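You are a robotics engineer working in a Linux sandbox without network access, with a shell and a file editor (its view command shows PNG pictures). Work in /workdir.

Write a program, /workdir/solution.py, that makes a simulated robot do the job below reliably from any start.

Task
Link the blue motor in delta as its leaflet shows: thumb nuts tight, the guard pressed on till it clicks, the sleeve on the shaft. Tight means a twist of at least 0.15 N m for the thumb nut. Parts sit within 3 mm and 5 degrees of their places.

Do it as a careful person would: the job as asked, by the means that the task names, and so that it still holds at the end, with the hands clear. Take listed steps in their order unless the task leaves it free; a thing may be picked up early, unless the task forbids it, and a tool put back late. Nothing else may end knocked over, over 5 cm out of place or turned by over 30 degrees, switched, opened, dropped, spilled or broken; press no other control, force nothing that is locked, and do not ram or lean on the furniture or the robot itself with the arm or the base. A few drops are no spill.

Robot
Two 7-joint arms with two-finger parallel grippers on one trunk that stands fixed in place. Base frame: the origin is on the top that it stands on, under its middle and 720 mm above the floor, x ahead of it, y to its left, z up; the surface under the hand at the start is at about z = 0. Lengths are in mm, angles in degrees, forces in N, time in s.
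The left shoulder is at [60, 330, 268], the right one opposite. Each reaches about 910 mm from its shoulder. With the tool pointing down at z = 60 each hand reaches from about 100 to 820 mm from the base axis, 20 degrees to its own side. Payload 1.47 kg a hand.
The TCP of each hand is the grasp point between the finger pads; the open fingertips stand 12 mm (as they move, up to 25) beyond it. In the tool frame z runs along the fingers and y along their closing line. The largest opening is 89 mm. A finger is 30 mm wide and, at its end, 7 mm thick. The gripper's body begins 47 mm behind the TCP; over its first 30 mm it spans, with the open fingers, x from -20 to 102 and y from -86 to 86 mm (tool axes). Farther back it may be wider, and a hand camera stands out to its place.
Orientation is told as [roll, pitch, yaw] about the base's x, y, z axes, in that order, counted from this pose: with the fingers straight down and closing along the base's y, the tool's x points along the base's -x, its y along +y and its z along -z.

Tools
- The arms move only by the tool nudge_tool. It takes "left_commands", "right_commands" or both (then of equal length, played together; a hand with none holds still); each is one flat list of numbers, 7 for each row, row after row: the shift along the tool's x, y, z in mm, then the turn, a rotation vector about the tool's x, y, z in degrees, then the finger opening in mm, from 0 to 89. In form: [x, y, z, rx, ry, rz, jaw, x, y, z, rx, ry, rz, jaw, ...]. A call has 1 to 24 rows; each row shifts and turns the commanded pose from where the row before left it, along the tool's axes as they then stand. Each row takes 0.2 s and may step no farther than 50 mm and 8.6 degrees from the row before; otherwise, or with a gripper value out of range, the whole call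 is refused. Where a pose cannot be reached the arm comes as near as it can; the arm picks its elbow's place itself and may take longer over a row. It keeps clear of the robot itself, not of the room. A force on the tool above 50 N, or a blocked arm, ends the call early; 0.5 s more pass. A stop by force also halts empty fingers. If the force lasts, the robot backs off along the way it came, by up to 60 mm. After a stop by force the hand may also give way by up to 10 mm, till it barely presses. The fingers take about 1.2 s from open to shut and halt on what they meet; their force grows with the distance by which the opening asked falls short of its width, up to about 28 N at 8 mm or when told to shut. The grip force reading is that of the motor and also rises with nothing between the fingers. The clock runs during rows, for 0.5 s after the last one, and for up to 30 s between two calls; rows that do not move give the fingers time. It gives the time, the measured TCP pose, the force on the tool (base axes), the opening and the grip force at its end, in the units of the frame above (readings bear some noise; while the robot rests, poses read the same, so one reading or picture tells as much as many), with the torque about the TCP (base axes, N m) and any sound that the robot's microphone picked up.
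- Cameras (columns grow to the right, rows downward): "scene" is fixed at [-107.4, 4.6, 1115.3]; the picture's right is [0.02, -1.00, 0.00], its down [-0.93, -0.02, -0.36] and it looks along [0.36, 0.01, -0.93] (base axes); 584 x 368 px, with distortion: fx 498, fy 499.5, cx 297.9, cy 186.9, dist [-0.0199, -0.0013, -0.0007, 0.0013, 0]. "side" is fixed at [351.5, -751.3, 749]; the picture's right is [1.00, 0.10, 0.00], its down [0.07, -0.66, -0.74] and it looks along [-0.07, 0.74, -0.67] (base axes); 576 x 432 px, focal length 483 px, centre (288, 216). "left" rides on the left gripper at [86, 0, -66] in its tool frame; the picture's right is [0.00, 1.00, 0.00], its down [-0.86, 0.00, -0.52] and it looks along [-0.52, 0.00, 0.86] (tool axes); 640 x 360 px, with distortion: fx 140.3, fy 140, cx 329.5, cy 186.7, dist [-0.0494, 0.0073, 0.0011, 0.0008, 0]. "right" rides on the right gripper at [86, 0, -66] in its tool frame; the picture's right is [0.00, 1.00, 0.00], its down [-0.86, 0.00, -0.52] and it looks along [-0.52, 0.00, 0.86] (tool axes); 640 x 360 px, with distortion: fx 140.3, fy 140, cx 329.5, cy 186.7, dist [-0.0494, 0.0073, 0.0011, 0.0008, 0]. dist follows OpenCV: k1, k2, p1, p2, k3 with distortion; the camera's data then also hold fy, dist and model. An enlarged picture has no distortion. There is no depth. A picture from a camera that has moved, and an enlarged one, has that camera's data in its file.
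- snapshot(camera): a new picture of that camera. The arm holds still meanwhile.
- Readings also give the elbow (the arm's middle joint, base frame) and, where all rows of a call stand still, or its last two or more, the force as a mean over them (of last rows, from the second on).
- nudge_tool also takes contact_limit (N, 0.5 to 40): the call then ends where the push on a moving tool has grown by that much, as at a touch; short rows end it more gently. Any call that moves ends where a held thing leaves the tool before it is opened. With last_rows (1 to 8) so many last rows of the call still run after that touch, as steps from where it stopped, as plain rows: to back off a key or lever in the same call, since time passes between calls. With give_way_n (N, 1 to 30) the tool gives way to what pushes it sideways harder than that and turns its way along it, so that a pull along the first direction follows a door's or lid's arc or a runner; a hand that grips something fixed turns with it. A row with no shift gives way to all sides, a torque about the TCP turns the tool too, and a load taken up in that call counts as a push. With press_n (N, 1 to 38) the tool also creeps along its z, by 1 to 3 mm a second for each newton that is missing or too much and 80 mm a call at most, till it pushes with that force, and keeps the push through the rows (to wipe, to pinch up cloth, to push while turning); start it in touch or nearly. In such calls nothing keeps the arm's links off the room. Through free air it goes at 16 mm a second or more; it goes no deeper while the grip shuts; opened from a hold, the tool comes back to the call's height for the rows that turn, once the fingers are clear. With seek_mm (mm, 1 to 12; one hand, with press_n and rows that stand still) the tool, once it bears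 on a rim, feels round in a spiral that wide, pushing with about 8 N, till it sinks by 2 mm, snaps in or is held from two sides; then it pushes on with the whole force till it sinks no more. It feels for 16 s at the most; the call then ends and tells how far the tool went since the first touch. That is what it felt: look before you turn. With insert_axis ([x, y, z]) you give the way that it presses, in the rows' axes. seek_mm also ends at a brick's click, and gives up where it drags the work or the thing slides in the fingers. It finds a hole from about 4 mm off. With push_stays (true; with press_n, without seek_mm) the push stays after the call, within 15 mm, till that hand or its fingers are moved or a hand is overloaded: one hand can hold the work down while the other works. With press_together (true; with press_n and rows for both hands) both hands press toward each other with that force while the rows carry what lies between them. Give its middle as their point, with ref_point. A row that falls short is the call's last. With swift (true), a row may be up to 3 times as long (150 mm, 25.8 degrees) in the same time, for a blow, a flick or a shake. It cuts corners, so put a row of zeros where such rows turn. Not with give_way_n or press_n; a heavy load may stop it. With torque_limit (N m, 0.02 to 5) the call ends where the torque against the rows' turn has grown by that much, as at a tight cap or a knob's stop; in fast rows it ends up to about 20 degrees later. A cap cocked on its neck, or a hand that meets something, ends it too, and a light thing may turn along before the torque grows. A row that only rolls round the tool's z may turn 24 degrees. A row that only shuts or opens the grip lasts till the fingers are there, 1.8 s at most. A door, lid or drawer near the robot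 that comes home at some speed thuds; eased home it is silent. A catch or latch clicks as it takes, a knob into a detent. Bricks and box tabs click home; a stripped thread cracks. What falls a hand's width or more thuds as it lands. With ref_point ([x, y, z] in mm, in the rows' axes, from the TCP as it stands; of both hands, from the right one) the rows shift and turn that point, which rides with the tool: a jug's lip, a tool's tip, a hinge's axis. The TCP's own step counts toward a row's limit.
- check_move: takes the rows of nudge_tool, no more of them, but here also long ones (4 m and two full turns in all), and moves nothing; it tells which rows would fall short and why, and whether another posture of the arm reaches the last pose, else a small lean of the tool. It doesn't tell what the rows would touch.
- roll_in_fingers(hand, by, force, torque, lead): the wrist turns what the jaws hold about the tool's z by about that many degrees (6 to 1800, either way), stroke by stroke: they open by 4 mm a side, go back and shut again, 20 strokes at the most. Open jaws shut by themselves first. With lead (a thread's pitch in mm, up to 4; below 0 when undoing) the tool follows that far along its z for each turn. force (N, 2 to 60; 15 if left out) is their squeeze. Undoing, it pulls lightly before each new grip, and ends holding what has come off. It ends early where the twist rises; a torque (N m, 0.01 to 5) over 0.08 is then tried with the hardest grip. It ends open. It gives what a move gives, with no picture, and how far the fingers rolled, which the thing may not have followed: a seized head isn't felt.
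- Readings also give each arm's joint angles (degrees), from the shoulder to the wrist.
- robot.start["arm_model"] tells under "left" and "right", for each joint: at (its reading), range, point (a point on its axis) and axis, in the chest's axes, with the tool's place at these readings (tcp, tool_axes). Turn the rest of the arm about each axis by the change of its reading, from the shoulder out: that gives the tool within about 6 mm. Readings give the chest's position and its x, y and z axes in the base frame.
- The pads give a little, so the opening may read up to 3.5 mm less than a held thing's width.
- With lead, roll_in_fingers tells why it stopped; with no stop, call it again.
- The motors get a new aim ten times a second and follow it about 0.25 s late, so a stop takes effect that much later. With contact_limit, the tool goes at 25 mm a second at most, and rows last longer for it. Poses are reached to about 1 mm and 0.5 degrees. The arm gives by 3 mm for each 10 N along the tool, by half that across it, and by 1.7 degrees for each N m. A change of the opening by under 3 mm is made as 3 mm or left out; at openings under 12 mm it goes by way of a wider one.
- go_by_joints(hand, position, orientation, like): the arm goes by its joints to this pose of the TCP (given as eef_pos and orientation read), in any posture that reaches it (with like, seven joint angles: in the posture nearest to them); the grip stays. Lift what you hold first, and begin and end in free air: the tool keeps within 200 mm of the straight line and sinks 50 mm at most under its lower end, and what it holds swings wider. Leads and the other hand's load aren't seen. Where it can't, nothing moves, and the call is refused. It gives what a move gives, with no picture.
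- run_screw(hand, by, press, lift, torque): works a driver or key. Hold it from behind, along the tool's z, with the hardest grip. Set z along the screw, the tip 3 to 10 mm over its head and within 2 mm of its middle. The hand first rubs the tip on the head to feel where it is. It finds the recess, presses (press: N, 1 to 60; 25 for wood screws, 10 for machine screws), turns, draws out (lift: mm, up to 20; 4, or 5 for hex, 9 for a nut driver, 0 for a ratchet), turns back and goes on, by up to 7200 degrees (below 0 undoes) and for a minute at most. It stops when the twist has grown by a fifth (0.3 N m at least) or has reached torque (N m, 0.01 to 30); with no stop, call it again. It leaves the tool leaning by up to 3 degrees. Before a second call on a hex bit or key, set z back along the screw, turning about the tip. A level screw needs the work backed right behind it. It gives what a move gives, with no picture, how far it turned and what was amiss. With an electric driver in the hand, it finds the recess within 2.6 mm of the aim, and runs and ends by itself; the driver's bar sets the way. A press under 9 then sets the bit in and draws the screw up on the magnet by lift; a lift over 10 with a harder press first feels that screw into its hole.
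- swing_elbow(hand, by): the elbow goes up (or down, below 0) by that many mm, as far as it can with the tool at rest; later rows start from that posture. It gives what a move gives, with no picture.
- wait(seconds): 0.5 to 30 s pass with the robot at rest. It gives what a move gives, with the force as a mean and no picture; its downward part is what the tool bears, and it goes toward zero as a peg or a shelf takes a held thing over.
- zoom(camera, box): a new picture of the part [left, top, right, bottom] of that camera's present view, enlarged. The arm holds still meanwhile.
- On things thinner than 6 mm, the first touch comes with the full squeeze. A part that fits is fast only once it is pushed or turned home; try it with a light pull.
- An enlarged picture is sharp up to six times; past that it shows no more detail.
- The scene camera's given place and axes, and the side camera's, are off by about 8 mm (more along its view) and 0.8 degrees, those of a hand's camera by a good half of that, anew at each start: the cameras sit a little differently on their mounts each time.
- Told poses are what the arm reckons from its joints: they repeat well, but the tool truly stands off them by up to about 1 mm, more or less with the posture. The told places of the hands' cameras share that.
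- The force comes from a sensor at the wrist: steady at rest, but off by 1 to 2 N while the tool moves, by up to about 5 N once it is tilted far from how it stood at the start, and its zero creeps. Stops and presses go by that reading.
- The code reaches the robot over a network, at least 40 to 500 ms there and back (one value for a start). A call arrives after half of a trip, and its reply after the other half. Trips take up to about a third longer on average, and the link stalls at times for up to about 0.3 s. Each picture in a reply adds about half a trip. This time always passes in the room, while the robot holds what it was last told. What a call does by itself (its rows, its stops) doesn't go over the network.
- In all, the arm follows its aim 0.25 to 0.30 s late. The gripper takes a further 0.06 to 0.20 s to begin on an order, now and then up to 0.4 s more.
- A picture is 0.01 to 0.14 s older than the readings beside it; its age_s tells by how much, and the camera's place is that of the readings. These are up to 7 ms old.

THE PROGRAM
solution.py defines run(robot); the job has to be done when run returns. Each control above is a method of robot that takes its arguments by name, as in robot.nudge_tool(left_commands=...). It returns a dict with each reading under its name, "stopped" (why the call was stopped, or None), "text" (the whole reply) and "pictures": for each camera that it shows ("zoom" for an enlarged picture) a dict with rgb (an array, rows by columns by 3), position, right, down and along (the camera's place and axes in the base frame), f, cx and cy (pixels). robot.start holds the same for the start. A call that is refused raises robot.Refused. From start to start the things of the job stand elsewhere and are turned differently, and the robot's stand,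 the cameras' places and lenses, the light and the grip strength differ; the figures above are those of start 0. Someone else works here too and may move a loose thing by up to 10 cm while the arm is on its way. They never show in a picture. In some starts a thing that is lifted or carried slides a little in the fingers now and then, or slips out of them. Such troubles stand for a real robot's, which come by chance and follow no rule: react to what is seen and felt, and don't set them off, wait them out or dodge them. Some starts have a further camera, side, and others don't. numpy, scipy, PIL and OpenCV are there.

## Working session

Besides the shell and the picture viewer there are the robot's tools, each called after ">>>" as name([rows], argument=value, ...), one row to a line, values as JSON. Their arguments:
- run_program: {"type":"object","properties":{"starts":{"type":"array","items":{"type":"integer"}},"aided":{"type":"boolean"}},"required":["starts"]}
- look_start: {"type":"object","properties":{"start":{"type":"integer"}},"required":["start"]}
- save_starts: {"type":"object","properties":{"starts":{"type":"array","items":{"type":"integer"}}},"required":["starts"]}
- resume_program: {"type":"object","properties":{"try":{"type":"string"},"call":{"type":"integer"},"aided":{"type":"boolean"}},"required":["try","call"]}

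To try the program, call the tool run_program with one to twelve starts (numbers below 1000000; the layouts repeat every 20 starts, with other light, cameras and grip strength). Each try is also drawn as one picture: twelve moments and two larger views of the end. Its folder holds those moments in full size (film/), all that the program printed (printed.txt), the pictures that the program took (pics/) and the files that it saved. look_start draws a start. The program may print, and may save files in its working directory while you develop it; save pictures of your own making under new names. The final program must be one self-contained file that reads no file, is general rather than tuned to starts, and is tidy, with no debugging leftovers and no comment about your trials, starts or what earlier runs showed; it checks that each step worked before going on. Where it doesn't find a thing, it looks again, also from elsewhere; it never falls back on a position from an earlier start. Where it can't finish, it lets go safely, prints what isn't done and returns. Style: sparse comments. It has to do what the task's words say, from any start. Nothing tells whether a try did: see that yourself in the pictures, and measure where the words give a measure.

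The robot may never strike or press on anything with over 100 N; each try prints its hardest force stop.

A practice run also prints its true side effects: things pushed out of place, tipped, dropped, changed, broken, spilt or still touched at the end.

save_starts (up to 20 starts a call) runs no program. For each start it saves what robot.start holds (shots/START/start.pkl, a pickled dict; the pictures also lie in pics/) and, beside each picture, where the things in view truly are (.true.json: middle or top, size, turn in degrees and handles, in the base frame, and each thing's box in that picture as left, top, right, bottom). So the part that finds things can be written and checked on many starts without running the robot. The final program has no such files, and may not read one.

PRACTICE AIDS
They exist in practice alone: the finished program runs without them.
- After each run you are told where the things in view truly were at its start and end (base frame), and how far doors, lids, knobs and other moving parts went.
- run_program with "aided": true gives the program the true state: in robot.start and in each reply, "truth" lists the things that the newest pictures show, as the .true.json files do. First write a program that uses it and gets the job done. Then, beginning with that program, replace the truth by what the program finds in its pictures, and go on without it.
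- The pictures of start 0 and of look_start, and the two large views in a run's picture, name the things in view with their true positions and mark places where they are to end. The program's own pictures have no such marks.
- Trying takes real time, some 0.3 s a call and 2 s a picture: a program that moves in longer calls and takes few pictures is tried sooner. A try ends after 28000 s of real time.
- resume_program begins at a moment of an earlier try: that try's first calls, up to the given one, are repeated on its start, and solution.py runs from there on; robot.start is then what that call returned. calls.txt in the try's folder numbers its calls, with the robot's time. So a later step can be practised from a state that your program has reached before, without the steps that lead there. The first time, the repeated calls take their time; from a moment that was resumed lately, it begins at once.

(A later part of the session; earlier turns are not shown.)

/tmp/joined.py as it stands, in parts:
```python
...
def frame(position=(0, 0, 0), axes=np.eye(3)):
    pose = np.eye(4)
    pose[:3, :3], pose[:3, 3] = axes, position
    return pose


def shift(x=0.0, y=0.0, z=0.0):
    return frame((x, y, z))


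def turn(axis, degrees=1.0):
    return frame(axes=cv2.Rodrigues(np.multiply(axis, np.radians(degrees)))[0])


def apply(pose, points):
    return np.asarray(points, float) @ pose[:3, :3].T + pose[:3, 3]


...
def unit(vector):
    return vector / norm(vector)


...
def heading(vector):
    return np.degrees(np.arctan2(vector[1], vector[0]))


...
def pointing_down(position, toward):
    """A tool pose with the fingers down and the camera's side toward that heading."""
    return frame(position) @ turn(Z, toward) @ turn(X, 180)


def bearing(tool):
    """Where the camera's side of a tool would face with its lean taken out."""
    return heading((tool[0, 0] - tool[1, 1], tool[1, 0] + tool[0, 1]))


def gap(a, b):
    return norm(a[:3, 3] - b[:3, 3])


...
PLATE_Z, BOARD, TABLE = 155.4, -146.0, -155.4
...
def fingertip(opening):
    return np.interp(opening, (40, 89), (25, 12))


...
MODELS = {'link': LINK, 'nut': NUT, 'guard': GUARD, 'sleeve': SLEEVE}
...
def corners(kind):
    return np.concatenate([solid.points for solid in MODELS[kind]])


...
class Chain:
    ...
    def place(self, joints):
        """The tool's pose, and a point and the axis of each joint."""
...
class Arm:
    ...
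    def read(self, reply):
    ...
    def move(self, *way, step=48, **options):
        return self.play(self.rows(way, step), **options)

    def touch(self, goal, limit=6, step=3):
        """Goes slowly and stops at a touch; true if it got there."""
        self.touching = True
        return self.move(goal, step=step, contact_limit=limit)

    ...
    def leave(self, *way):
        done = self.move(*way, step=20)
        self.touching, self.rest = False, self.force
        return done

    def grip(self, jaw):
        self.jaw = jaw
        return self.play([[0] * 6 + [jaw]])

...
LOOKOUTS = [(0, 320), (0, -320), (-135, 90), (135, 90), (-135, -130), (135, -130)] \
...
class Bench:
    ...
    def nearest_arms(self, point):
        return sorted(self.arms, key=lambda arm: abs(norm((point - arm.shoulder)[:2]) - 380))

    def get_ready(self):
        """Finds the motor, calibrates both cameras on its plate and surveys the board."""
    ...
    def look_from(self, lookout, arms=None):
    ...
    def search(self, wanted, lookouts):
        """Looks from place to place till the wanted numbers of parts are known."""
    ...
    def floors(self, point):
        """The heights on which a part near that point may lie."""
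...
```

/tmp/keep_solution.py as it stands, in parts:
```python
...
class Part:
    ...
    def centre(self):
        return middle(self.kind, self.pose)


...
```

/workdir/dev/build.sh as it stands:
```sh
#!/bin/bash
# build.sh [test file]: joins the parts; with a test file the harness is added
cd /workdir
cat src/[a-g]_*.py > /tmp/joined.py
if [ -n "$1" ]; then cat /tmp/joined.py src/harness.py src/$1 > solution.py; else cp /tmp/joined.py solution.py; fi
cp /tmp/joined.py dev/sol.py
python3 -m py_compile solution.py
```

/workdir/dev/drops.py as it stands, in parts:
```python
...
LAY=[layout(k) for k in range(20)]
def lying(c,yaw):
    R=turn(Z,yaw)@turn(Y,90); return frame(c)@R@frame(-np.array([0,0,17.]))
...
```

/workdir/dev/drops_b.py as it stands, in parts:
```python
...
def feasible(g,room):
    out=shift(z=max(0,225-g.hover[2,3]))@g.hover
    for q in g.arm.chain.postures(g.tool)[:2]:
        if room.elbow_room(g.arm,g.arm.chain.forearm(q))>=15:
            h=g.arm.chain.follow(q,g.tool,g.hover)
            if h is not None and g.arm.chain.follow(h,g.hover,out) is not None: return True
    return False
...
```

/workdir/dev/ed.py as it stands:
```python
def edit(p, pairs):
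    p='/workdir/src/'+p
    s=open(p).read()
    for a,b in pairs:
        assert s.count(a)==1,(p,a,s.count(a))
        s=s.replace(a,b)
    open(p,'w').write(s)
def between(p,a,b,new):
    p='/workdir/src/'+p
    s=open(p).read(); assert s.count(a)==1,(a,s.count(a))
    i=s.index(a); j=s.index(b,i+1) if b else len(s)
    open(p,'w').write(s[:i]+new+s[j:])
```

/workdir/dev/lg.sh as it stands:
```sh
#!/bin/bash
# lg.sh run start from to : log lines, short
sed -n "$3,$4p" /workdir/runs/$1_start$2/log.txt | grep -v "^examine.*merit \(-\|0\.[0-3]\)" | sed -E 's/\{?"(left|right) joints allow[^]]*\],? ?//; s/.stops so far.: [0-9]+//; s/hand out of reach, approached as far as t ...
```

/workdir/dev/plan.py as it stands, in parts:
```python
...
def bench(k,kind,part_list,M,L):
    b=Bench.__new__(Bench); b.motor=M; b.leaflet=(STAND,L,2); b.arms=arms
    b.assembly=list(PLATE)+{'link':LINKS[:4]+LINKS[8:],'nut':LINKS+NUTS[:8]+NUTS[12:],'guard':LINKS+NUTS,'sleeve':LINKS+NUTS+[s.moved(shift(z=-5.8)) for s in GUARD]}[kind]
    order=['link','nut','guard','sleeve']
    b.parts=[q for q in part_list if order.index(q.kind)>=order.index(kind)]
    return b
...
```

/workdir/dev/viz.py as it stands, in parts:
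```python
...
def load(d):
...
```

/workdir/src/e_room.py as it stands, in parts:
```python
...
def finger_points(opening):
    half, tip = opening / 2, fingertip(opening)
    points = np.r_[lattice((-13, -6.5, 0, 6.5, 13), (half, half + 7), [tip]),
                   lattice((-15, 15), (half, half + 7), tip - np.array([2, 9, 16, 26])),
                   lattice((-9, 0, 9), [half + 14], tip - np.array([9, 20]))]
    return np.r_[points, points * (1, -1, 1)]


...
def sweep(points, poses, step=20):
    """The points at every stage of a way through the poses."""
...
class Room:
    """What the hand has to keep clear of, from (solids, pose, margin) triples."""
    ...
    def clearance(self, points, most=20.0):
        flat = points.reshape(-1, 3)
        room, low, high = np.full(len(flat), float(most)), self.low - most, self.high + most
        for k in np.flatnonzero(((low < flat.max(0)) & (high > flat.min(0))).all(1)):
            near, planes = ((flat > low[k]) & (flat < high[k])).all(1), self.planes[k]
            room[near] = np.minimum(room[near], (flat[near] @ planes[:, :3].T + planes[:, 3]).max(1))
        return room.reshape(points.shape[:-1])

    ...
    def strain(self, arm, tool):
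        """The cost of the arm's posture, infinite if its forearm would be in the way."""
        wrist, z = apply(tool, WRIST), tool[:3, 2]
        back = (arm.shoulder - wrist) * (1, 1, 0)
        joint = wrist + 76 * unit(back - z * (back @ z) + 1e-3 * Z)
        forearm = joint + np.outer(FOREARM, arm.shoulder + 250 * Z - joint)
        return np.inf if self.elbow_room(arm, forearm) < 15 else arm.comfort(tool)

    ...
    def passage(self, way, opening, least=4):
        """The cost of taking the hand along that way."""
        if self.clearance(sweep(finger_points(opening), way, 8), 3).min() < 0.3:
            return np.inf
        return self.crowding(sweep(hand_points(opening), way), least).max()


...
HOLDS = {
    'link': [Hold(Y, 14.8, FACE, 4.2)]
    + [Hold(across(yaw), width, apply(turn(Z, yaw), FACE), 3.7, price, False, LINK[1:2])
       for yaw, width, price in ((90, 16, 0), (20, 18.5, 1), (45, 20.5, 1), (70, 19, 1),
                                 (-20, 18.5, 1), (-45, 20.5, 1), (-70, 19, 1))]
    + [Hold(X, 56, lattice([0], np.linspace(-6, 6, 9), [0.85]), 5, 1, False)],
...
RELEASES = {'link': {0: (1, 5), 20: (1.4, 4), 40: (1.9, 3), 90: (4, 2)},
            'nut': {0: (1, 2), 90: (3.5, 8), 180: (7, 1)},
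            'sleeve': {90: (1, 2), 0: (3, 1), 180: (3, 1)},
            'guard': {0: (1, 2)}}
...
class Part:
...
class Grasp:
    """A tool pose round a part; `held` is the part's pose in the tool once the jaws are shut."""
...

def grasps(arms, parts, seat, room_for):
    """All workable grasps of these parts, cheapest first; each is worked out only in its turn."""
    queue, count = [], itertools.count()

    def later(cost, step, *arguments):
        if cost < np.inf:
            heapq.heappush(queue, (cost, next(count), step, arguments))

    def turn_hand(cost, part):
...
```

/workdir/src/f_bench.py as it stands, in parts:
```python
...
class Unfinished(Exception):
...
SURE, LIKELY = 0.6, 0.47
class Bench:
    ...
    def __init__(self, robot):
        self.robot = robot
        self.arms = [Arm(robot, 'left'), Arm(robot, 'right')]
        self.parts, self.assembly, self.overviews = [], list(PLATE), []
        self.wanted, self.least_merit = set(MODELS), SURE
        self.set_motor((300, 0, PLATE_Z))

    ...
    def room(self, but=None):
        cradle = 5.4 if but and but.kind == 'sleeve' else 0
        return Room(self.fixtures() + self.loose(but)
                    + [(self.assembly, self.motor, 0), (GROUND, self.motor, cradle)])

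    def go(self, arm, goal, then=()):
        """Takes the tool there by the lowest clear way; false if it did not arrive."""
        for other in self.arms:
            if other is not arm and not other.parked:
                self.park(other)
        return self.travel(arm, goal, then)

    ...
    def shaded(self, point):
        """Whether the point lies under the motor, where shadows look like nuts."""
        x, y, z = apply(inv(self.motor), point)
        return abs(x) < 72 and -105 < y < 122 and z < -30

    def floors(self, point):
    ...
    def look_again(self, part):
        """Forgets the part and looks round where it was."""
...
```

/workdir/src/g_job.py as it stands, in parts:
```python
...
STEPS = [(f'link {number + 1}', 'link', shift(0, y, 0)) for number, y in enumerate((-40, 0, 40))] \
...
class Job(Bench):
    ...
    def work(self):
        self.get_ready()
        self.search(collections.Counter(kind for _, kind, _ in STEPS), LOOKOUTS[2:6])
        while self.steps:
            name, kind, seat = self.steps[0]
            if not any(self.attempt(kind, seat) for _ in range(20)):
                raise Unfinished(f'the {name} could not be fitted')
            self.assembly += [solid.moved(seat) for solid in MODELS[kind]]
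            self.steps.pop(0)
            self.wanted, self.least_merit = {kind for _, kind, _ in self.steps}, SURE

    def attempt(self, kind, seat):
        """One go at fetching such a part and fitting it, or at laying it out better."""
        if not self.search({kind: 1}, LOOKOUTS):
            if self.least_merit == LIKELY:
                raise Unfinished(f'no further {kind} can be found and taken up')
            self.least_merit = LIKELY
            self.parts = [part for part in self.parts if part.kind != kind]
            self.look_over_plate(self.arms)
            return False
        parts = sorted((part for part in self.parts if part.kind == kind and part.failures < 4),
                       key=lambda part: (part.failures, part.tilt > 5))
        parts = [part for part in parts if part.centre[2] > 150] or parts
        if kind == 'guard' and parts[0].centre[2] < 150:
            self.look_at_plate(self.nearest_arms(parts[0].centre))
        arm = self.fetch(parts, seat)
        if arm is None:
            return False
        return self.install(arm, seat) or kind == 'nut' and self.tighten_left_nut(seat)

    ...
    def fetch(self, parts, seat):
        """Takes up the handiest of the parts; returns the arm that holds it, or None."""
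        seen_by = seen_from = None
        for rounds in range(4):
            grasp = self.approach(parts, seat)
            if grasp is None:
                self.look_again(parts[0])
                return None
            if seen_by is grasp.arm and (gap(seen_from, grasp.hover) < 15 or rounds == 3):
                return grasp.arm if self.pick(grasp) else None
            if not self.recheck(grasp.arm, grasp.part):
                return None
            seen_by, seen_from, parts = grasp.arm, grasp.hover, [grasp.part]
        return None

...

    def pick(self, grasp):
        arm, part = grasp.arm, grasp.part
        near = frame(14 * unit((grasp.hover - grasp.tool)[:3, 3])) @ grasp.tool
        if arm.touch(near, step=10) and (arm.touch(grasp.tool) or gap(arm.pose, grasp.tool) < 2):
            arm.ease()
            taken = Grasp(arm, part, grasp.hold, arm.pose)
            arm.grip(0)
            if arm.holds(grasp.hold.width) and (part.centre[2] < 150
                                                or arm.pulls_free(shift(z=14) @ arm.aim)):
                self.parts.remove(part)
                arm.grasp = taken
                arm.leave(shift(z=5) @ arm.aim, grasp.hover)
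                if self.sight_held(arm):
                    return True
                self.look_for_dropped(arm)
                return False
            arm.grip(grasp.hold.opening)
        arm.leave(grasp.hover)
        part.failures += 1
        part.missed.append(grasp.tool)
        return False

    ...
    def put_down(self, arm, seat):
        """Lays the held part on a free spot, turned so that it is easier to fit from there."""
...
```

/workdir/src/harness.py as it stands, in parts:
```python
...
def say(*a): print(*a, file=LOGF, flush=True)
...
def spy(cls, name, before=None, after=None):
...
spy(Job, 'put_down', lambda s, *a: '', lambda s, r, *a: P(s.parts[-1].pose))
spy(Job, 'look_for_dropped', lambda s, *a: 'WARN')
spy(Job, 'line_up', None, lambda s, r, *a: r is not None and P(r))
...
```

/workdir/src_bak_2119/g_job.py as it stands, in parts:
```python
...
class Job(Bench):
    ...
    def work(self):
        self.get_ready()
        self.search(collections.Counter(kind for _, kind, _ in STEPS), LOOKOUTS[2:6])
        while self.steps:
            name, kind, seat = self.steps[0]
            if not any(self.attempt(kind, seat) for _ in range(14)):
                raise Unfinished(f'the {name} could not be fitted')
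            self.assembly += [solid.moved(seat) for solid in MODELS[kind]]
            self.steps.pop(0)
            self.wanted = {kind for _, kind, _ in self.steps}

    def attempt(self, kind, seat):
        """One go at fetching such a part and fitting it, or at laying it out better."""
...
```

```bash
cd /workdir && dev/lg.sh 029 202 575 590 170; echo; dev/lg.sh 029 206 450 463 170; echo; dev/lg.sh 029 209 550 561 170; echo; dev/lg.sh 029 215 192 222 170; echo;  dev/lg.sh 029 218 228 239 170; echo; dev/lg.sh 029 214 684 700 170
```

```text
  #574 t=750.3 r n=0 [373.4 -288.5 180.2] [0.0 0.1 -136.6] F [0.3 0.5 0.0] Tz -0.01 o 29.6 q 8 -27 -0 151 0 56 -36 ez 552 {'like': '7 -27 0 151 0 56 -36'}  
  #576 t=751.6 r n=2 [373.6 -287.3 103.7] [-0.2 -0.1 -136.6] F [-0.2 0.6 0.0] Tz -0.02 o 29.6 q 8 -18 -0 158 0 40 -36 ez 563   
approach -> True
examine -> #577 nut [ 374.1 -288.3   21.1] tilt 0 x1 merit 0.91
recheck -> True
  #579 t=754.3 r n=1 [374.4 -288.7 103.8] [-0.1 0.1 -143.1] F [0.7 0.4 0.0] Tz -0.01 o 29.6 q 7 -18 1 158 0 40 -30 ez 563   
approach -> True
pick right nut hold 2 [ 374.1 -288.3   44.1] z[ 0. -0. -1.] x37.2
  #580 t=756.8 r n=5 [374.7 -288.8 58.5] [-0.1 0.0 -143.0] F [0.5 0.2 0.0] Tz 0.0 o 29.6 q 7 -9 1 160 0 29 -30 ez 566 {cl6}  
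  #581 t=758.5 r n=5 [375.3 -288.8 44.3] [0.3 -0.3 -143.0] F [0.4 0.1 -0.1] Tz 0.0 o 29.6 q 7 -6 1 160 -1 26 -29 ez 565 {cl6}  
  #582 t=760.0 r n=1 [375.2 -288.8 44.3] [0.3 -0.2 -143.0] F [0.3 0.2 -0.2] Tz -0.01 o 0.0 q 7 -6 1 160 -1 26 -29 ez 565   
  #583 t=761.5 r n=1 [375.2 -288.8 44.3] [0.3 -0.2 -143.0] F [0.3 0.1 -0.2] Tz 0.0 o 30.0 q 7 -6 1 160 -1 26 -29 ez 565   
  #584 t=762.8 r n=3 [373.7 -288.0 104.0] [0.1 0.4 -142.5] F [0.4 0.4 -0.1] Tz -0.01 o 30.0 q 7 -18 1 158 0 40 -30 ez 563   
pick -> WARN
attempt -> False
attempt ======== thumb nut 5 t=762.8 real=1263 cpu=75

  #447 t=542.2 r n=2 [207.7 -203.0 104.1] [-0.1 -6.2 -158.7] F [0.5 -0.5 0.4] Tz -0.02 o 29.7 q 31 -46 9 174 10 58 10 ez 511   
approach -> True
examine -> #448 nut [ 208.1 -203.9   21.7] tilt 0 x-0 merit 0.95
recheck -> True
  #450 t=545.5 r n=1 [213.6 -201.6 105.6] [-0.1 -6.0 -156.3] F [0.5 -0.3 0.4] Tz -0.02 o 29.7 q 31 -44 8 173 9 57 8 ez 515   
approach -> True
pick right nut hold 3 [ 209.8 -203.1   44.6] z[-0.1  -0.04 -0.99] x23.5
  #451 t=548.1 r n=5 [210.9 -202.8 58.4] [-0.1 -6.0 -156.4] F [0.6 -0.3 0.5] Tz -0.02 o 29.7 q 32 -34 10 177 10 43 8 ez 540 {cl6}  
  #452 t=549.8 r n=5 [209.9 -203.0 44.0] [-0.1 -6.0 -156.4] F [0.4 -0.4 0.3] Tz -0.02 o 29.7 q 32 -30 10 178 11 38 8 ez 548 {cl6}  
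  #453 t=551.3 r n=1 [210.0 -202.9 44.1] [-0.1 -6.0 -156.4] F [0.3 -0.3 0.4] Tz -0.02 o 0.0 q 32 -30 10 178 11 38 8 ez 548   
  #454 t=552.8 r n=1 [210.0 -202.9 44.0] [-0.1 -6.0 -156.4] F [0.5 -0.3 0.4] Tz -0.02 o 30.0 q 32 -30 10 178 11 38 8 ez 548   
  #455 t=554.3 r n=4 [212.4 -202.2 104.8] [-0.1 -5.7 -156.9] F [0.1 -0.4 0.3] Tz -0.02 o 30.0 q 31 -45 9 173 9 57 9 ez 513   
pick -> WARN
attempt -> False

examine -> #551 nut [ 147.7 -199.4   21.8] tilt 0 x4 merit 0.93
recheck -> True
  #553 t=705.6 r n=1 [148.7 -184.4 103.1] [-0.1 -17.7 -93.6] F [-0.7 -0.2 1.7] Tz 0.04 o 29.7 q 63 -38 4 170 -4 65 -19 ez 530   
approach -> True
pick right nut hold 1 [ 148. -194.   44.] z[-0.02 -0.31 -0.95] x86.1
  #554 t=708.1 r n=5 [148.1 -192.2 58.1] [0.1 -17.8 -93.8] F [0.1 -0.4 2.3] Tz 0.0 o 29.7 q 62 -31 4 175 -5 53 -17 ez 547 {cl6}  
  #555 t=709.8 r n=5 [147.7 -194.2 43.5] [0.3 -17.9 -93.8] F [-0.3 -0.2 2.0] Tz 0.03 o 29.7 q 61 -27 5 176 -6 48 -17 ez 553 {cl6}  
  #556 t=711.3 r n=1 [147.8 -194.1 43.6] [0.3 -17.9 -93.8] F [-0.2 -0.3 1.9] Tz 0.03 o 0.0 q 61 -27 5 176 -6 48 -17 ez 553   
  #557 t=712.7 r n=1 [147.8 -194.1 43.5] [0.3 -17.9 -93.8] F [-0.3 -0.1 2.1] Tz 0.03 o 29.9 q 61 -27 5 176 -6 48 -17 ez 553   
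  #558 t=714.2 r n=4 [148.8 -184.5 103.1] [-0.1 -18.1 -93.7] F [-0.5 0.0 1.7] Tz 0.03 o 29.9 q 62 -38 4 170 -4 65 -19 ez 532   
pick -> WARN
attempt -> False

  #210 t=213.7 l n=1 [354.2 9.8 280.0] [-0.1 -5.4 179.8] F [0.7 0.4 -0.2] Tz 0.01 o 26.0 q 39 -5 6 113 4 76 44 ez 565   
  #211 t=215.6 l n=0 [195.0 123.2 130.4] [0.1 6.2 -159.8] F [0.6 0.5 -0.1] Tz 0.0 o 26.0 q 58 -41 4 169 -5 51 84 ez 524 {'like': '60 -41 1 169 -7 51 85'}  
  #213 t=216.6 l n=1 [195.3 123.8 87.6] [-0.3 5.7 -159.7] F [0.4 0.8 -0.2] Tz 0.0 o 26.0 q 57 -33 4 172 -5 40 85 ez 543   
approach -> True
examine -> #214 link [205.  127.9   6. ] tilt 90 x-70 merit 0.86
recheck -> True
  #216 t=221.3 l n=1 [195.0 123.4 86.7] [0.2 6.1 -159.7] F [0.7 0.3 -0.3] Tz 0.01 o 26.0 q 57 -33 5 173 -6 39 85 ez 542   
approach -> True
pick left link hold 1 [197.9 125.3  26.7] z[ 0.1   0.04 -0.99] x20.3
  #217 t=223.8 l n=5 [196.9 124.1 40.8] [0.2 6.1 -159.8] F [0.5 0.5 0.1] Tz 0.0 o 26.0 q 53 -20 7 175 -9 24 88 ez 561 {cl6}  
  #218 t=225.2 l n=5 [197.8 124.1 38.1] [0.2 6.2 -159.8] F [0.1 0.7 1.7] Tz 0.0 o 26.0 q 53 -19 7 174 -9 24 88 ez 562 {cl6} {'stopped': ' 3 (left hand): force by as much 
  #219 t=226.6 l n=3 [193.7 124.7 87.5] [0.0 5.8 -159.7] F [0.6 0.5 -0.1] Tz 0.0 o 26.0 q 56 -34 5 173 -4 40 84 ez 541   
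pick -> WARN
attempt -> False
attempt ======== link 3 t=226.6 real=431 cpu=59
  #222 t=229.4 l n=1 [193.9 125.0 129.7] [0.1 5.8 -159.7] F [0.3 0.0 -0.1] Tz 0.01 o 26.0 q 57 -42 5 169 -3 51 83 ez 522   
  #223 t=233.7 l n=0 [195.1 124.1 87.1] [0.0 -5.9 20.3] F [-0.1 0.6 -0.4] Tz -0.01 o 26.0 q 60 -33 1 172 -8 40 -93 ez 543 {'like': '59 -33 2 173 -8 40 -93'}  
  #225 t=234.8 l n=1 [195.2 124.1 87.1] [0.0 -5.9 20.4] F [0.1 0.4 -0.6] Tz 0.0 o 26.0 q 60 -33 1 172 -8 40 -93 ez 543   
approach -> True
examine -> #226 link [207.  127.5   6. ] tilt 90 x-69 merit 0.89
recheck -> True
  #228 t=239.3 l n=1 [196.2 123.6 85.9] [0.0 -5.9 20.4] F [0.3 0.5 -0.2] Tz 0.0 o 26.0 q 60 -32 1 172 -8 39 -93 ez 544   
approach -> True
pick left link hold 1 [200.  124.9  26.7] z[ 0.1   0.04 -0.99] x-159.4
  #229 t=241.9 l n=5 [199.5 124.8 40.8] [0.0 -5.9 20.3] F [0.5 0.1 -0.2] Tz 0.01 o 26.0 q 56 -20 2 174 -12 25 -90 ez 561 {cl6}  
  #230 t=243.2 l n=5 [199.8 124.8 38.6] [0.0 -5.9 20.3] F [0.5 0.9 0.8] Tz -0.01 o 26.0 q 56 -19 2 174 -12 24 -90 ez 562 {cl6} {'stopped': ' 3 (left hand): force by as mu
  #231 t=244.6 l n=3 [195.9 123.5 86.9] [0.1 -6.3 20.8] F [0.7 0.4 -0.1] Tz 0.0 o 26.0 q 59 -32 2 172 -9 40 -92 ez 543   
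pick -> WARN
attempt -> False
attempt ======== link 3 t=244.6 real=451 cpu=64
  #234 t=247.1 l n=1 [196.0 123.5 86.8] [0.1 -6.3 20.8] F [0.6 0.3 -0.3] Tz 0.01 o 26.0 q 59 -32 2 172 -9 40 -92 ez 544   

examine -> #239 nut [461.  -69.9  21.6] tilt 0 x-3 merit 0.93
recheck -> True
  #241 t=240.6 l n=1 [462.9 -72.5 103.0] [0.0 -0.1 127.5] F [0.3 0.1 -0.6] Tz 0.03 o 29.9 q 42 27 3 102 -2 51 -6 ez 506   
approach -> True
pick left nut hold 9 [463.4 -73.   44.6] z[ 0.  0. -1.] x-52.5
  #242 t=243.1 l n=5 [462.5 -72.8 57.6] [0.0 -0.1 127.5] F [0.0 -0.1 -0.4] Tz 0.02 o 29.9 q 42 31 3 104 -2 45 -6 ez 491 {cl6}  
  #243 t=244.7 l n=5 [462.8 -72.7 44.2] [-0.1 -0.1 127.5] F [0.2 0.2 -0.4] Tz 0.02 o 29.9 q 42 33 3 104 -2 44 -6 ez 486 {cl6}  
  #244 t=246.2 l n=1 [463.0 -72.9 44.5] [-0.1 -0.1 127.5] F [0.2 -0.2 -0.6] Tz 0.02 o 0.0 q 42 33 3 104 -2 44 -6 ez 486   
  #245 t=247.7 l n=1 [463.0 -72.9 44.5] [0.0 -0.1 127.5] F [0.2 -0.2 -0.7] Tz 0.02 o 29.9 q 42 33 3 104 -2 44 -6 ez 486   
  #246 t=250.3 l n=4 [464.0 -73.4 102.6] [0.0 -0.1 127.5] F [0.3 0.2 -0.3] Tz 0.01 o 29.9 q 42 27 3 102 -2 51 -6 ez 505   
pick -> WARN
attempt -> False

sight_held [-4.8  0.1 33.2] z[ 0.58  0.   -0.82] x50.8
sight_held -> #647 True [-4.7  0.1 33.1] z[ 0.57  0.   -0.82] x50.7 0.84
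sight_motor -> #648 True [ 352.9 -190.2  154.2] z[-0.  0.  1.] x-0.5 0.87
  #650 t=965.0 r n=1 [359.1 -146.5 203.2] [0.0 35.0 164.3] F [0.3 0.4 -0.4] Tz -0.07 o 19.6 q 34 -34 12 160 -37 42 85 ez 539   
line_up -> [ 358.8 -146.2  191.8] z[ 0.55 -0.16 -0.82] x-15.4
  #651 t=967.0 r n=6 [359.1 -145.6 195.4] [0.1 35.0 164.8] F [0.0 -0.1 0.8] Tz -0.05 o 19.6 q 33 -34 12 160 -38 40 86 ez 541 {cl5} {'stopped': ' 6 (right hand): force by 
  #652 t=969.9 r n=10 [359.0 -145.6 195.0] [0.0 35.2 164.8] F [-0.8 -1.2 7.5] Tz -0.07 o 19.6 q 33 -34 12 161 -38 40 86 ez 541 {'press_n': 8}  
  #653 t=973.5 r n=5 [357.6 -145.5 195.1] [0.0 35.7 164.5] F [0.6 -0.1 1.6] Tz -0.05 o 19.6 q 33 -34 13 161 -38 40 87 ez 540 {'press_n': 8 'seek_mm': 4} {'stopped': ' 5 (
  #654 t=975.0 r n=3 [357.7 -145.8 202.5] [-0.1 35.7 164.5] F [0.3 0.3 -0.5] Tz -0.07 o 19.6 q 33 -35 13 160 -37 41 86 ez 538 {cl9}  
pulls_free -> True
  #655 t=976.0 r n=1 [358.9 -146.5 202.3] [0.0 35.0 164.6] F [0.2 0.2 -0.3] Tz -0.05 o 19.6 q 33 -34 12 160 -36 41 85 ez 539   
insert -> WARN off [ 0.15 -0.33 10.51] load [0. 0. 0.]
  #657 t=977.5 r n=1 [358.9 -146.4 203.4] [0.0 35.0 164.6] F [0.3 0.3 -0.5] Tz -0.07 o 19.6 q 33 -35 12 160 -36 41 85 ez 538   
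sight_held [-4.7  0.1 33.1] z[ 0.57  0.   -0.82] x50.7
sight_held -> #658 True [-4.7  0.1 32.9] z[ 0.58  0.   -0.82] x50.9 0.83
sight_motor -> #659 True [ 353.  -189.9  155. ] z[-0.  0.  1.] x-0.4 0.86
  #661 t=980.2 r n=1 [359.1 -145.5 202.8] [0.7 35.5 165.0] F [0.3 -0.1 -0.4] Tz -0.03 o 19.6 q 33 -34 13 160 -37 42 85 ez 539   
```

```bash
cd /workdir/dev && cp -r ../src ../src_bak_029 && python3 - <<'EOF'
from ed import *
edit('e_room.py',[
("""def grasps(arms, parts, seat, room_for):""",
"""def shoves(arms, part, room):
    \"\"\"Ways to push a part into the open with shut fingertips, best first: (cost, arm, poses).\"\"\"
    body, points = Room([(part.model, part.pose, 0)]), apply(part.pose, corners(part.kind))
    found, tips = [], finger_points(0)
    for way in map(across, range(0, 360, 30)):
        if room.clearance(points + 2 * Z + np.outer((10, 25, 45), way)[:, None]).min() < -1.5:
            continue
        open_air = room.clearance(part.centre + 45 * way + 70 * Z, 80)
        for yaw, lean, rise, aside in itertools.product(range(0, 360, 30), (0, 25, 45, 60),
                                                        (3, 11.5), range(-18, 19, 9)):
            tool = pointing_down(part.centre + aside * np.cross(way, Z), yaw) @ turn(Y, -lean) \\
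                @ shift(z=-fingertip(0))
            tool[2, 3] += points[:, 2].min() + rise - apply(tool, tips)[:, 2].min()
            start, end = frame(-36 * way) @ tool, frame(25 * way) @ tool
            poses = [frame(60 * unit(Z - tool[:3, 2])) @ start, start, end]
            spare = body.clearance(sweep(tips, [start, end], 4)).min(1)
            if spare[0] > 3 and spare.min() < -3:
                cost = room.passage([shift(z=100) @ poses[0], *poses], 0) \\
                    + lean / 45 + rise / 20 + spare.min() / 4 - open_air / 10
                found += [(cost + room.strain(arm, start), arm, poses)
                          for arm in arms if cost < np.inf]
    return sorted((way for way in found if way[0] < np.inf), key=lambda way: way[0])


def grasps(arms, parts, seat, room_for):"""),
])
edit('g_job.py',[
("""            if grasp is None:
                self.look_again(parts[0])
""","""            if grasp is None:
                if parts[0].failures and parts[0].centre[2] < 100:
                    self.shove(parts[0])
                self.look_again(parts[0])
"""),
("""    def pick(self, grasp):""",
"""    def shove(self, part):
        \"\"\"Pushes a part that can't be gripped where it lies toward a freer place.\"\"\"
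        for _, arm, (hover, start, end) in shoves(self.arms, part, self.room(part))[:60]:
            arm.jaw = 0
            if self.go(arm, hover, [start, end]):
                if arm.touch(start, step=5):
                    arm.touch(end, 4)
                    arm.move(start, step=10)
                arm.leave(hover)
                return

    def pick(self, grasp):"""),
("""            if self.least_merit == LIKELY:
                raise Unfinished(f'no further {kind} can be found and taken up')
            self.least_merit = LIKELY
""","""            if self.in_shade:
                raise Unfinished(f'no further {kind} can be found and taken up')
            self.least_merit, self.in_shade = LIKELY, self.least_merit == LIKELY
"""),
("""            self.wanted, self.least_merit = {kind for _, kind, _ in self.steps}, SURE
""","""            self.wanted = {kind for _, kind, _ in self.steps}
            self.least_merit, self.in_shade = SURE, False
"""),
])
edit('f_bench.py',[
("self.wanted, self.least_merit = set(MODELS), SURE\n","self.wanted, self.least_merit, self.in_shade = set(MODELS), SURE, False\n"),
("""        \"\"\"Whether the point lies under the motor, where shadows look like nuts.\"\"\"
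        x, y, z = apply(inv(self.motor), point)
        return abs(x) < 72 and -105 < y < 122 and z < -30
""","""        \"\"\"Whether the point lies under the motor, searched last as shadows look like nuts there.\"\"\"
        x, y, z = apply(inv(self.motor), point)
        return abs(x) < 72 and -105 < y < 122 and z < -30 and not self.in_shade
"""),
])
EOF
./build.sh t_full.py; sed -i 's/b.arms=arms$/b.arms=arms; b.in_shade=False/' plan.py; cat > shove.py <<'EOF'
exec(open("/workdir/dev/drops_b.py").read().rsplit("if __name__",1)[0])
bad=pickle.load(open(sys.argv[1],'rb'))
if sys.argv[1]=='bad1.pkl': bad.append((6,lying((114,-239,10.3),115))); bad.append((6,lying((116,-239,10.3),65)))
for k,P in bad:
    M,L,items=LAY[k]; part=Part('nut',P); others=[Part(kk,Ps[0]) for kk,Ps,t in items if kk!='nut']
    b=bench(k,'nut',others+[part],M,L); t0=time.time(); room=b.room(); W=shoves(arms,part,b.room(part)); got=None
    for i,(c,arm,(h,s,e)) in enumerate(W[:60]):
        g=Grasp(arm,part,HOLDS['nut'][0],s); g.hover=h
        if feasible(g,room): got=f'#{i}/{len(W)} {arm.name} cost {c:.1f} way {heading((e-s)[:3,3]):.0f} z {s[:3,2]} x {bearing(s):.0f}'; break
    print(k,'at',part.centre.round(),'loc',apply(inv(M),part.centre)[:2].round(),'z%.0f'%(heading(P[:3,2])),got or f'NONE/{len(W)}','%.0fs'%(time.time()-t0),flush=True)
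EOF
(python3 shove.py bad1.pkl > d1.txt &); python3 shove.py bad2.pkl > d2.txt; sleep 15; cat d1.txt d2.txt
```

```text
11 at [ 333. -138.   20.] loc [ 30. -98.] z104 #0/12 right cost -0.6 way -150 z [-0.21  0.37 -0.91] x -60 7s
12 at [313. -81.  20.] loc [-40. -91.] z12 #0/14 right cost 0.3 way 150 z [ 0.21  0.37 -0.91] x -120 7s
19 at [ 318. -139.   20.] loc [ 15. -99.] z30 #0/4 right cost -1.1 way -150 z [-0.21  0.37 -0.91] x -60 7s
0 at [351. -44.  20.] loc [  -2. -104.] z33 #0/12 left cost -1.3 way -30 z [ 0.21  0.37 -0.91] x -120 6s
1 at [  96. -262.   10.] loc [-257. -272.] z118 NONE/0 0s
11 at [ 469. -123.   10.] loc [166. -83.] z-52 #0/98 right cost -4.7 way 90 z [ 0. -0. -1.] x 90 2s
19 at [465. -81.  10.] loc [162. -41.] z-65 #0/75 right cost -4.4 way -90 z [ 0. -0. -1.] x 60 2s
18 at [328. -86.  20.] loc [-25. -96.] z-2 #0/2 right cost 3.2 way -30 z [ 0.61  0.35 -0.71] x -150 6s
6 at [169. -54.  20.] loc [-84. -14.] z-31 #0/8 right cost -0.7 way -90 z [ 0.37  0.21 -0.91] x -150 7s
0 at [364. -37.  20.] loc [ 11. -97.] z12 #0/4 right cost -1.2 way -150 z [-0.21  0.37 -0.91] x -60 6s
19 at [384. -70.  20.] loc [ 81. -30.] z70 NONE/0 7s
11 at [ 137. -329.   10.] loc [-166. -289.] z115 NONE/0 0s
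13 at [254.  11.  20.] loc [  1. -99.] z-5 #0/10 left cost 0.3 way 180 z [-0.21  0.37 -0.91] x -60 7s
1 at [323. -88.  20.] loc [-30. -98.] z19 #0/12 right cost 0.6 way -30 z [ 0.21  0.37 -0.91] x -120 8s
3 at [414. 158.  20.] loc [ 61. 148.] z-41 #0/14 left cost -3.5 way 0 z [-0.21 -0.37 -0.91] x 60 6s
7 at [350.  31.  20.] loc [ 47. -79.] z24 NONE/0 7s
13 at [216.  19.  20.] loc [-37. -91.] z-9 #0/2 left cost 0.3 way -30 z [ 0.21  0.37 -0.91] x -120 8s
6 at [ 116. -244.   10.] loc [-137. -204.] z115 #0/10 right cost -3.4 way 120 z [ 0.   -0.71 -0.71] x 90 3s
6 at [ 114. -244.   10.] loc [-139. -204.] z65 #0/12 right cost -3.7 way 120 z [ 0.   -0.71 -0.71] x 90 3s
16 at [320. -62.  20.] loc [ 67. -72.] z-13 #0/12 right cost -2.0 way -90 z [-0.35  0.61 -0.71] x -60 6s
2 at [ 391. -130.   20.] loc [ 38. -90.] z-26 #0/10 right cost -0.7 way -150 z [-0.21  0.37 -0.91] x -60 7s
7 at [293.  12.  20.] loc [-10. -98.] z-10 NONE/0 6s
18 at [371. -92.  20.] loc [  18. -102.] z65 #0/2 right cost -1.2 way -150 z [-0.21  0.37 -0.91] x -60 6s
13 at [336. 118.  20.] loc [83.  8.] z47 NONE/0 6s
17 at [ 406. -286.   10.] loc [ 153. -196.] z-138 #0/21 right cost -4.8 way 90 z [-0. -0. -1.] x -60 1s
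5 at [ 202. -118.   20.] loc [-51. -78.] z-27 #0/4 right cost -1.1 way -60 z [ 0.71  0.   -0.71] x 180 7s
10 at [168.  16.  20.] loc [-85.   6.] z-42 #0/4 left cost -0.6 way -90 z [ 0.37 -0.21 -0.91] x 150 7s
0 at [371. -46.  20.] loc [  18. -106.] z-23 #0/32 right cost -2.0 way -150 z [-0.21  0.37 -0.91] x -60 7s
10 at [324. -63.  20.] loc [ 71. -73.] z16 #0/22 right cost -4.2 way 30 z [-0.21  0.37 -0.91] x -60 7s
6 at [ 213. -132.   20.] loc [-40. -92.] z31 #0/2 left cost 7.5 way -30 z [ 0.37  0.21 -0.91] x -150 8s
16 at [341.  21.  20.] loc [88. 11.] z76 NONE/0 9s
9 at [ 205. -118.   20.] loc [-48. -78.] z-78 NONE/0 6s
17 at [  54. -256.   10.] loc [-199. -166.] z-170 NONE/0 0s
8 at [276. -95.  20.] loc [  23. -105.] z-42 #0/32 right cost -1.5 way -150 z [-0.21  0.37 -0.91] x -60 10s
4 at [303. -69.  20.] loc [ 50. -79.] z7 #0/12 right cost -2.0 way 30 z [-0.21  0.37 -0.91] x -60 9s
7 at [325.  15.  20.] loc [ 22. -95.] z9 #0/4 left cost -1.1 way -150 z [-0.21  0.37 -0.91] x -60 9s
2 at [57. -5. 10.] loc [-296.   35.] z46 #0/7 left cost -2.1 way -90 z [-0.42 -0.   -0.91] x -0 6s
```

```bash
cd /workdir/dev && python3 - <<'EOF'
from ed import *
edit('e_room.py',[
("""    found, tips = [], finger_points(0)
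    for way in map(across, range(0, 360, 30)):
        if room.clearance(points + 2 * Z + np.outer((10, 25, 45), way)[:, None]).min() < -1.5:
            continue
""","""    found, tips = [], finger_points(0)
    for way in map(across, range(0, 360, 30)):
        free = room.clearance(points + 2 * Z + np.outer((0, 10, 25, 45), way)[:, None], 0).min(1)
        if free.min() < free[0] - 1.5:
            continue
"""),
("""                    + lean / 45 + rise / 20 + spare.min() / 4 - open_air / 10
""","""                    + lean / 45 + rise / 20 + spare.min() / 4 - open_air / 10 \\
                    + 5 * sum(gap(start, other) < 20 for other in part.missed)
"""),
])
edit('g_job.py',[("""                arm.leave(hover)
                return

    def pick""","""                arm.leave(hover)
                part.missed.append(start)
                return

    def pick""")])
edit('harness.py',[("spy(Job, 'look_for_dropped'","spy(Job, 'shove', lambda s, p: f'WARN {p.kind} {p.centre}')\nspy(Job, 'look_for_dropped'")])
EOF
cat > ../src/t_wedge.py <<'EOF'

CASES = {8: ((-38, -135), Y, 36), 9: ((25, -150), Y, 45), 10: ((-112, 10), X, 24), 14: ((112, -30), -X, 24),
         2: ((35, -135), Y, 36), 3: ((-30, 165), -Y, 36), 16: ((-165, -250), X, 25), 13: ((100, -85), -X, 28)}
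def _work(job):
    job.get_ready()
    job.search(collections.Counter(kind for _, kind, _ in STEPS), LOOKOUTS[2:6])
    k = min(CASES, key=lambda k: norm(np.array(LAYOUT[k]) - [*job.motor[:2, 3], *max((p.centre[:2] for p in job.parts if p.kind == 'nut'), key=lambda c: c[0])]))
    loc, way, push = CASES[k]; say('CASE', k, loc)
    seat = shift(20, 0, 0)
    for _ in range(4):
        arm = job.fetch([p for p in job.parts if p.kind == 'nut' and 60 < p.tilt < 120], seat)
        if arm: break
    keep = RELEASES['nut']; RELEASES['nut'] = {90: (1, 8)}
    spot = apply(job.motor, (*loc, BOARD)); spot[2] = job.floors(spot + 10 * Z)[-1]
    job.free_spots = lambda arm: [spot]
    job.put_down(arm, seat); del job.free_spots; RELEASES['nut'] = keep
    part = job.parts.pop(); room = job.room(); done = False
    for less, lean, yaw, arm in itertools.product((0, 6, 12), (45, 55, 30, 62), (0, 30, -30, 60, -60), job.nearest_arms(spot)):
        tool = pointing_down(part.centre, heading(-way) + yaw) @ turn(Y, -lean) @ shift(z=-25)
        tool[2, 3] += spot[2] + 4 - apply(tool, finger_points(0))[:, 2].min()
        start, end = frame(-36 * way) @ tool, frame((push - 18 - less) * way) @ tool
        hover = frame(60 * unit(Z - tool[:3, 2])) @ start
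        arm.jaw = 0
        if room.passage([hover, start, end], 0) + room.strain(arm, end) < np.inf and job.go(arm, hover, [start, end]):
            arm.touch(start, step=5); arm.touch(end, 3); arm.move(start, step=10); arm.leave(hover); done = True; break
    say('PUSHED', done, less, lean, yaw)
    known = [p.centre for p in job.parts if p.kind == 'nut']
    notice = job.notice
    def masked(*a):
        notice(*a)
        for p in job.parts:
            if p.kind == 'nut' and any(norm(p.centre - c) < 15 for c in known): p.failures = 9
    job.notice = masked; job.wanted = {'nut', 'guard'}
    for p in job.parts: p.failures = 9
    job.look_from(loc)
    say('TRUTH', [(t['centre'], t['tilt']) for t in job.robot.truth if t['name'] == 'thumb nut'])
    job.finish_part = lambda arm, seat: (arm.grip(27), setattr(arm, 'grasp', None), arm.leave(shift(z=50) @ arm.aim), True)[-1]
    print('case', k, 'recovered', any(job.attempt('nut', seat) for _ in range(20)))
LAYOUT = {8: (253, 10, 371, -353), 9: (253, -40, 419, 55), 10: (253, 10, 408, -390), 14: (353, -190, 511, -152), 2: (353, -40, 581, -289),
          3: (353, 10, 453, 113), 16: (253, 10, 419, -358), 13: (253, 110, 386, -231)}
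Job.work = _work
EOF
./build.sh t_wedge.py
```

```text
(no output)
```

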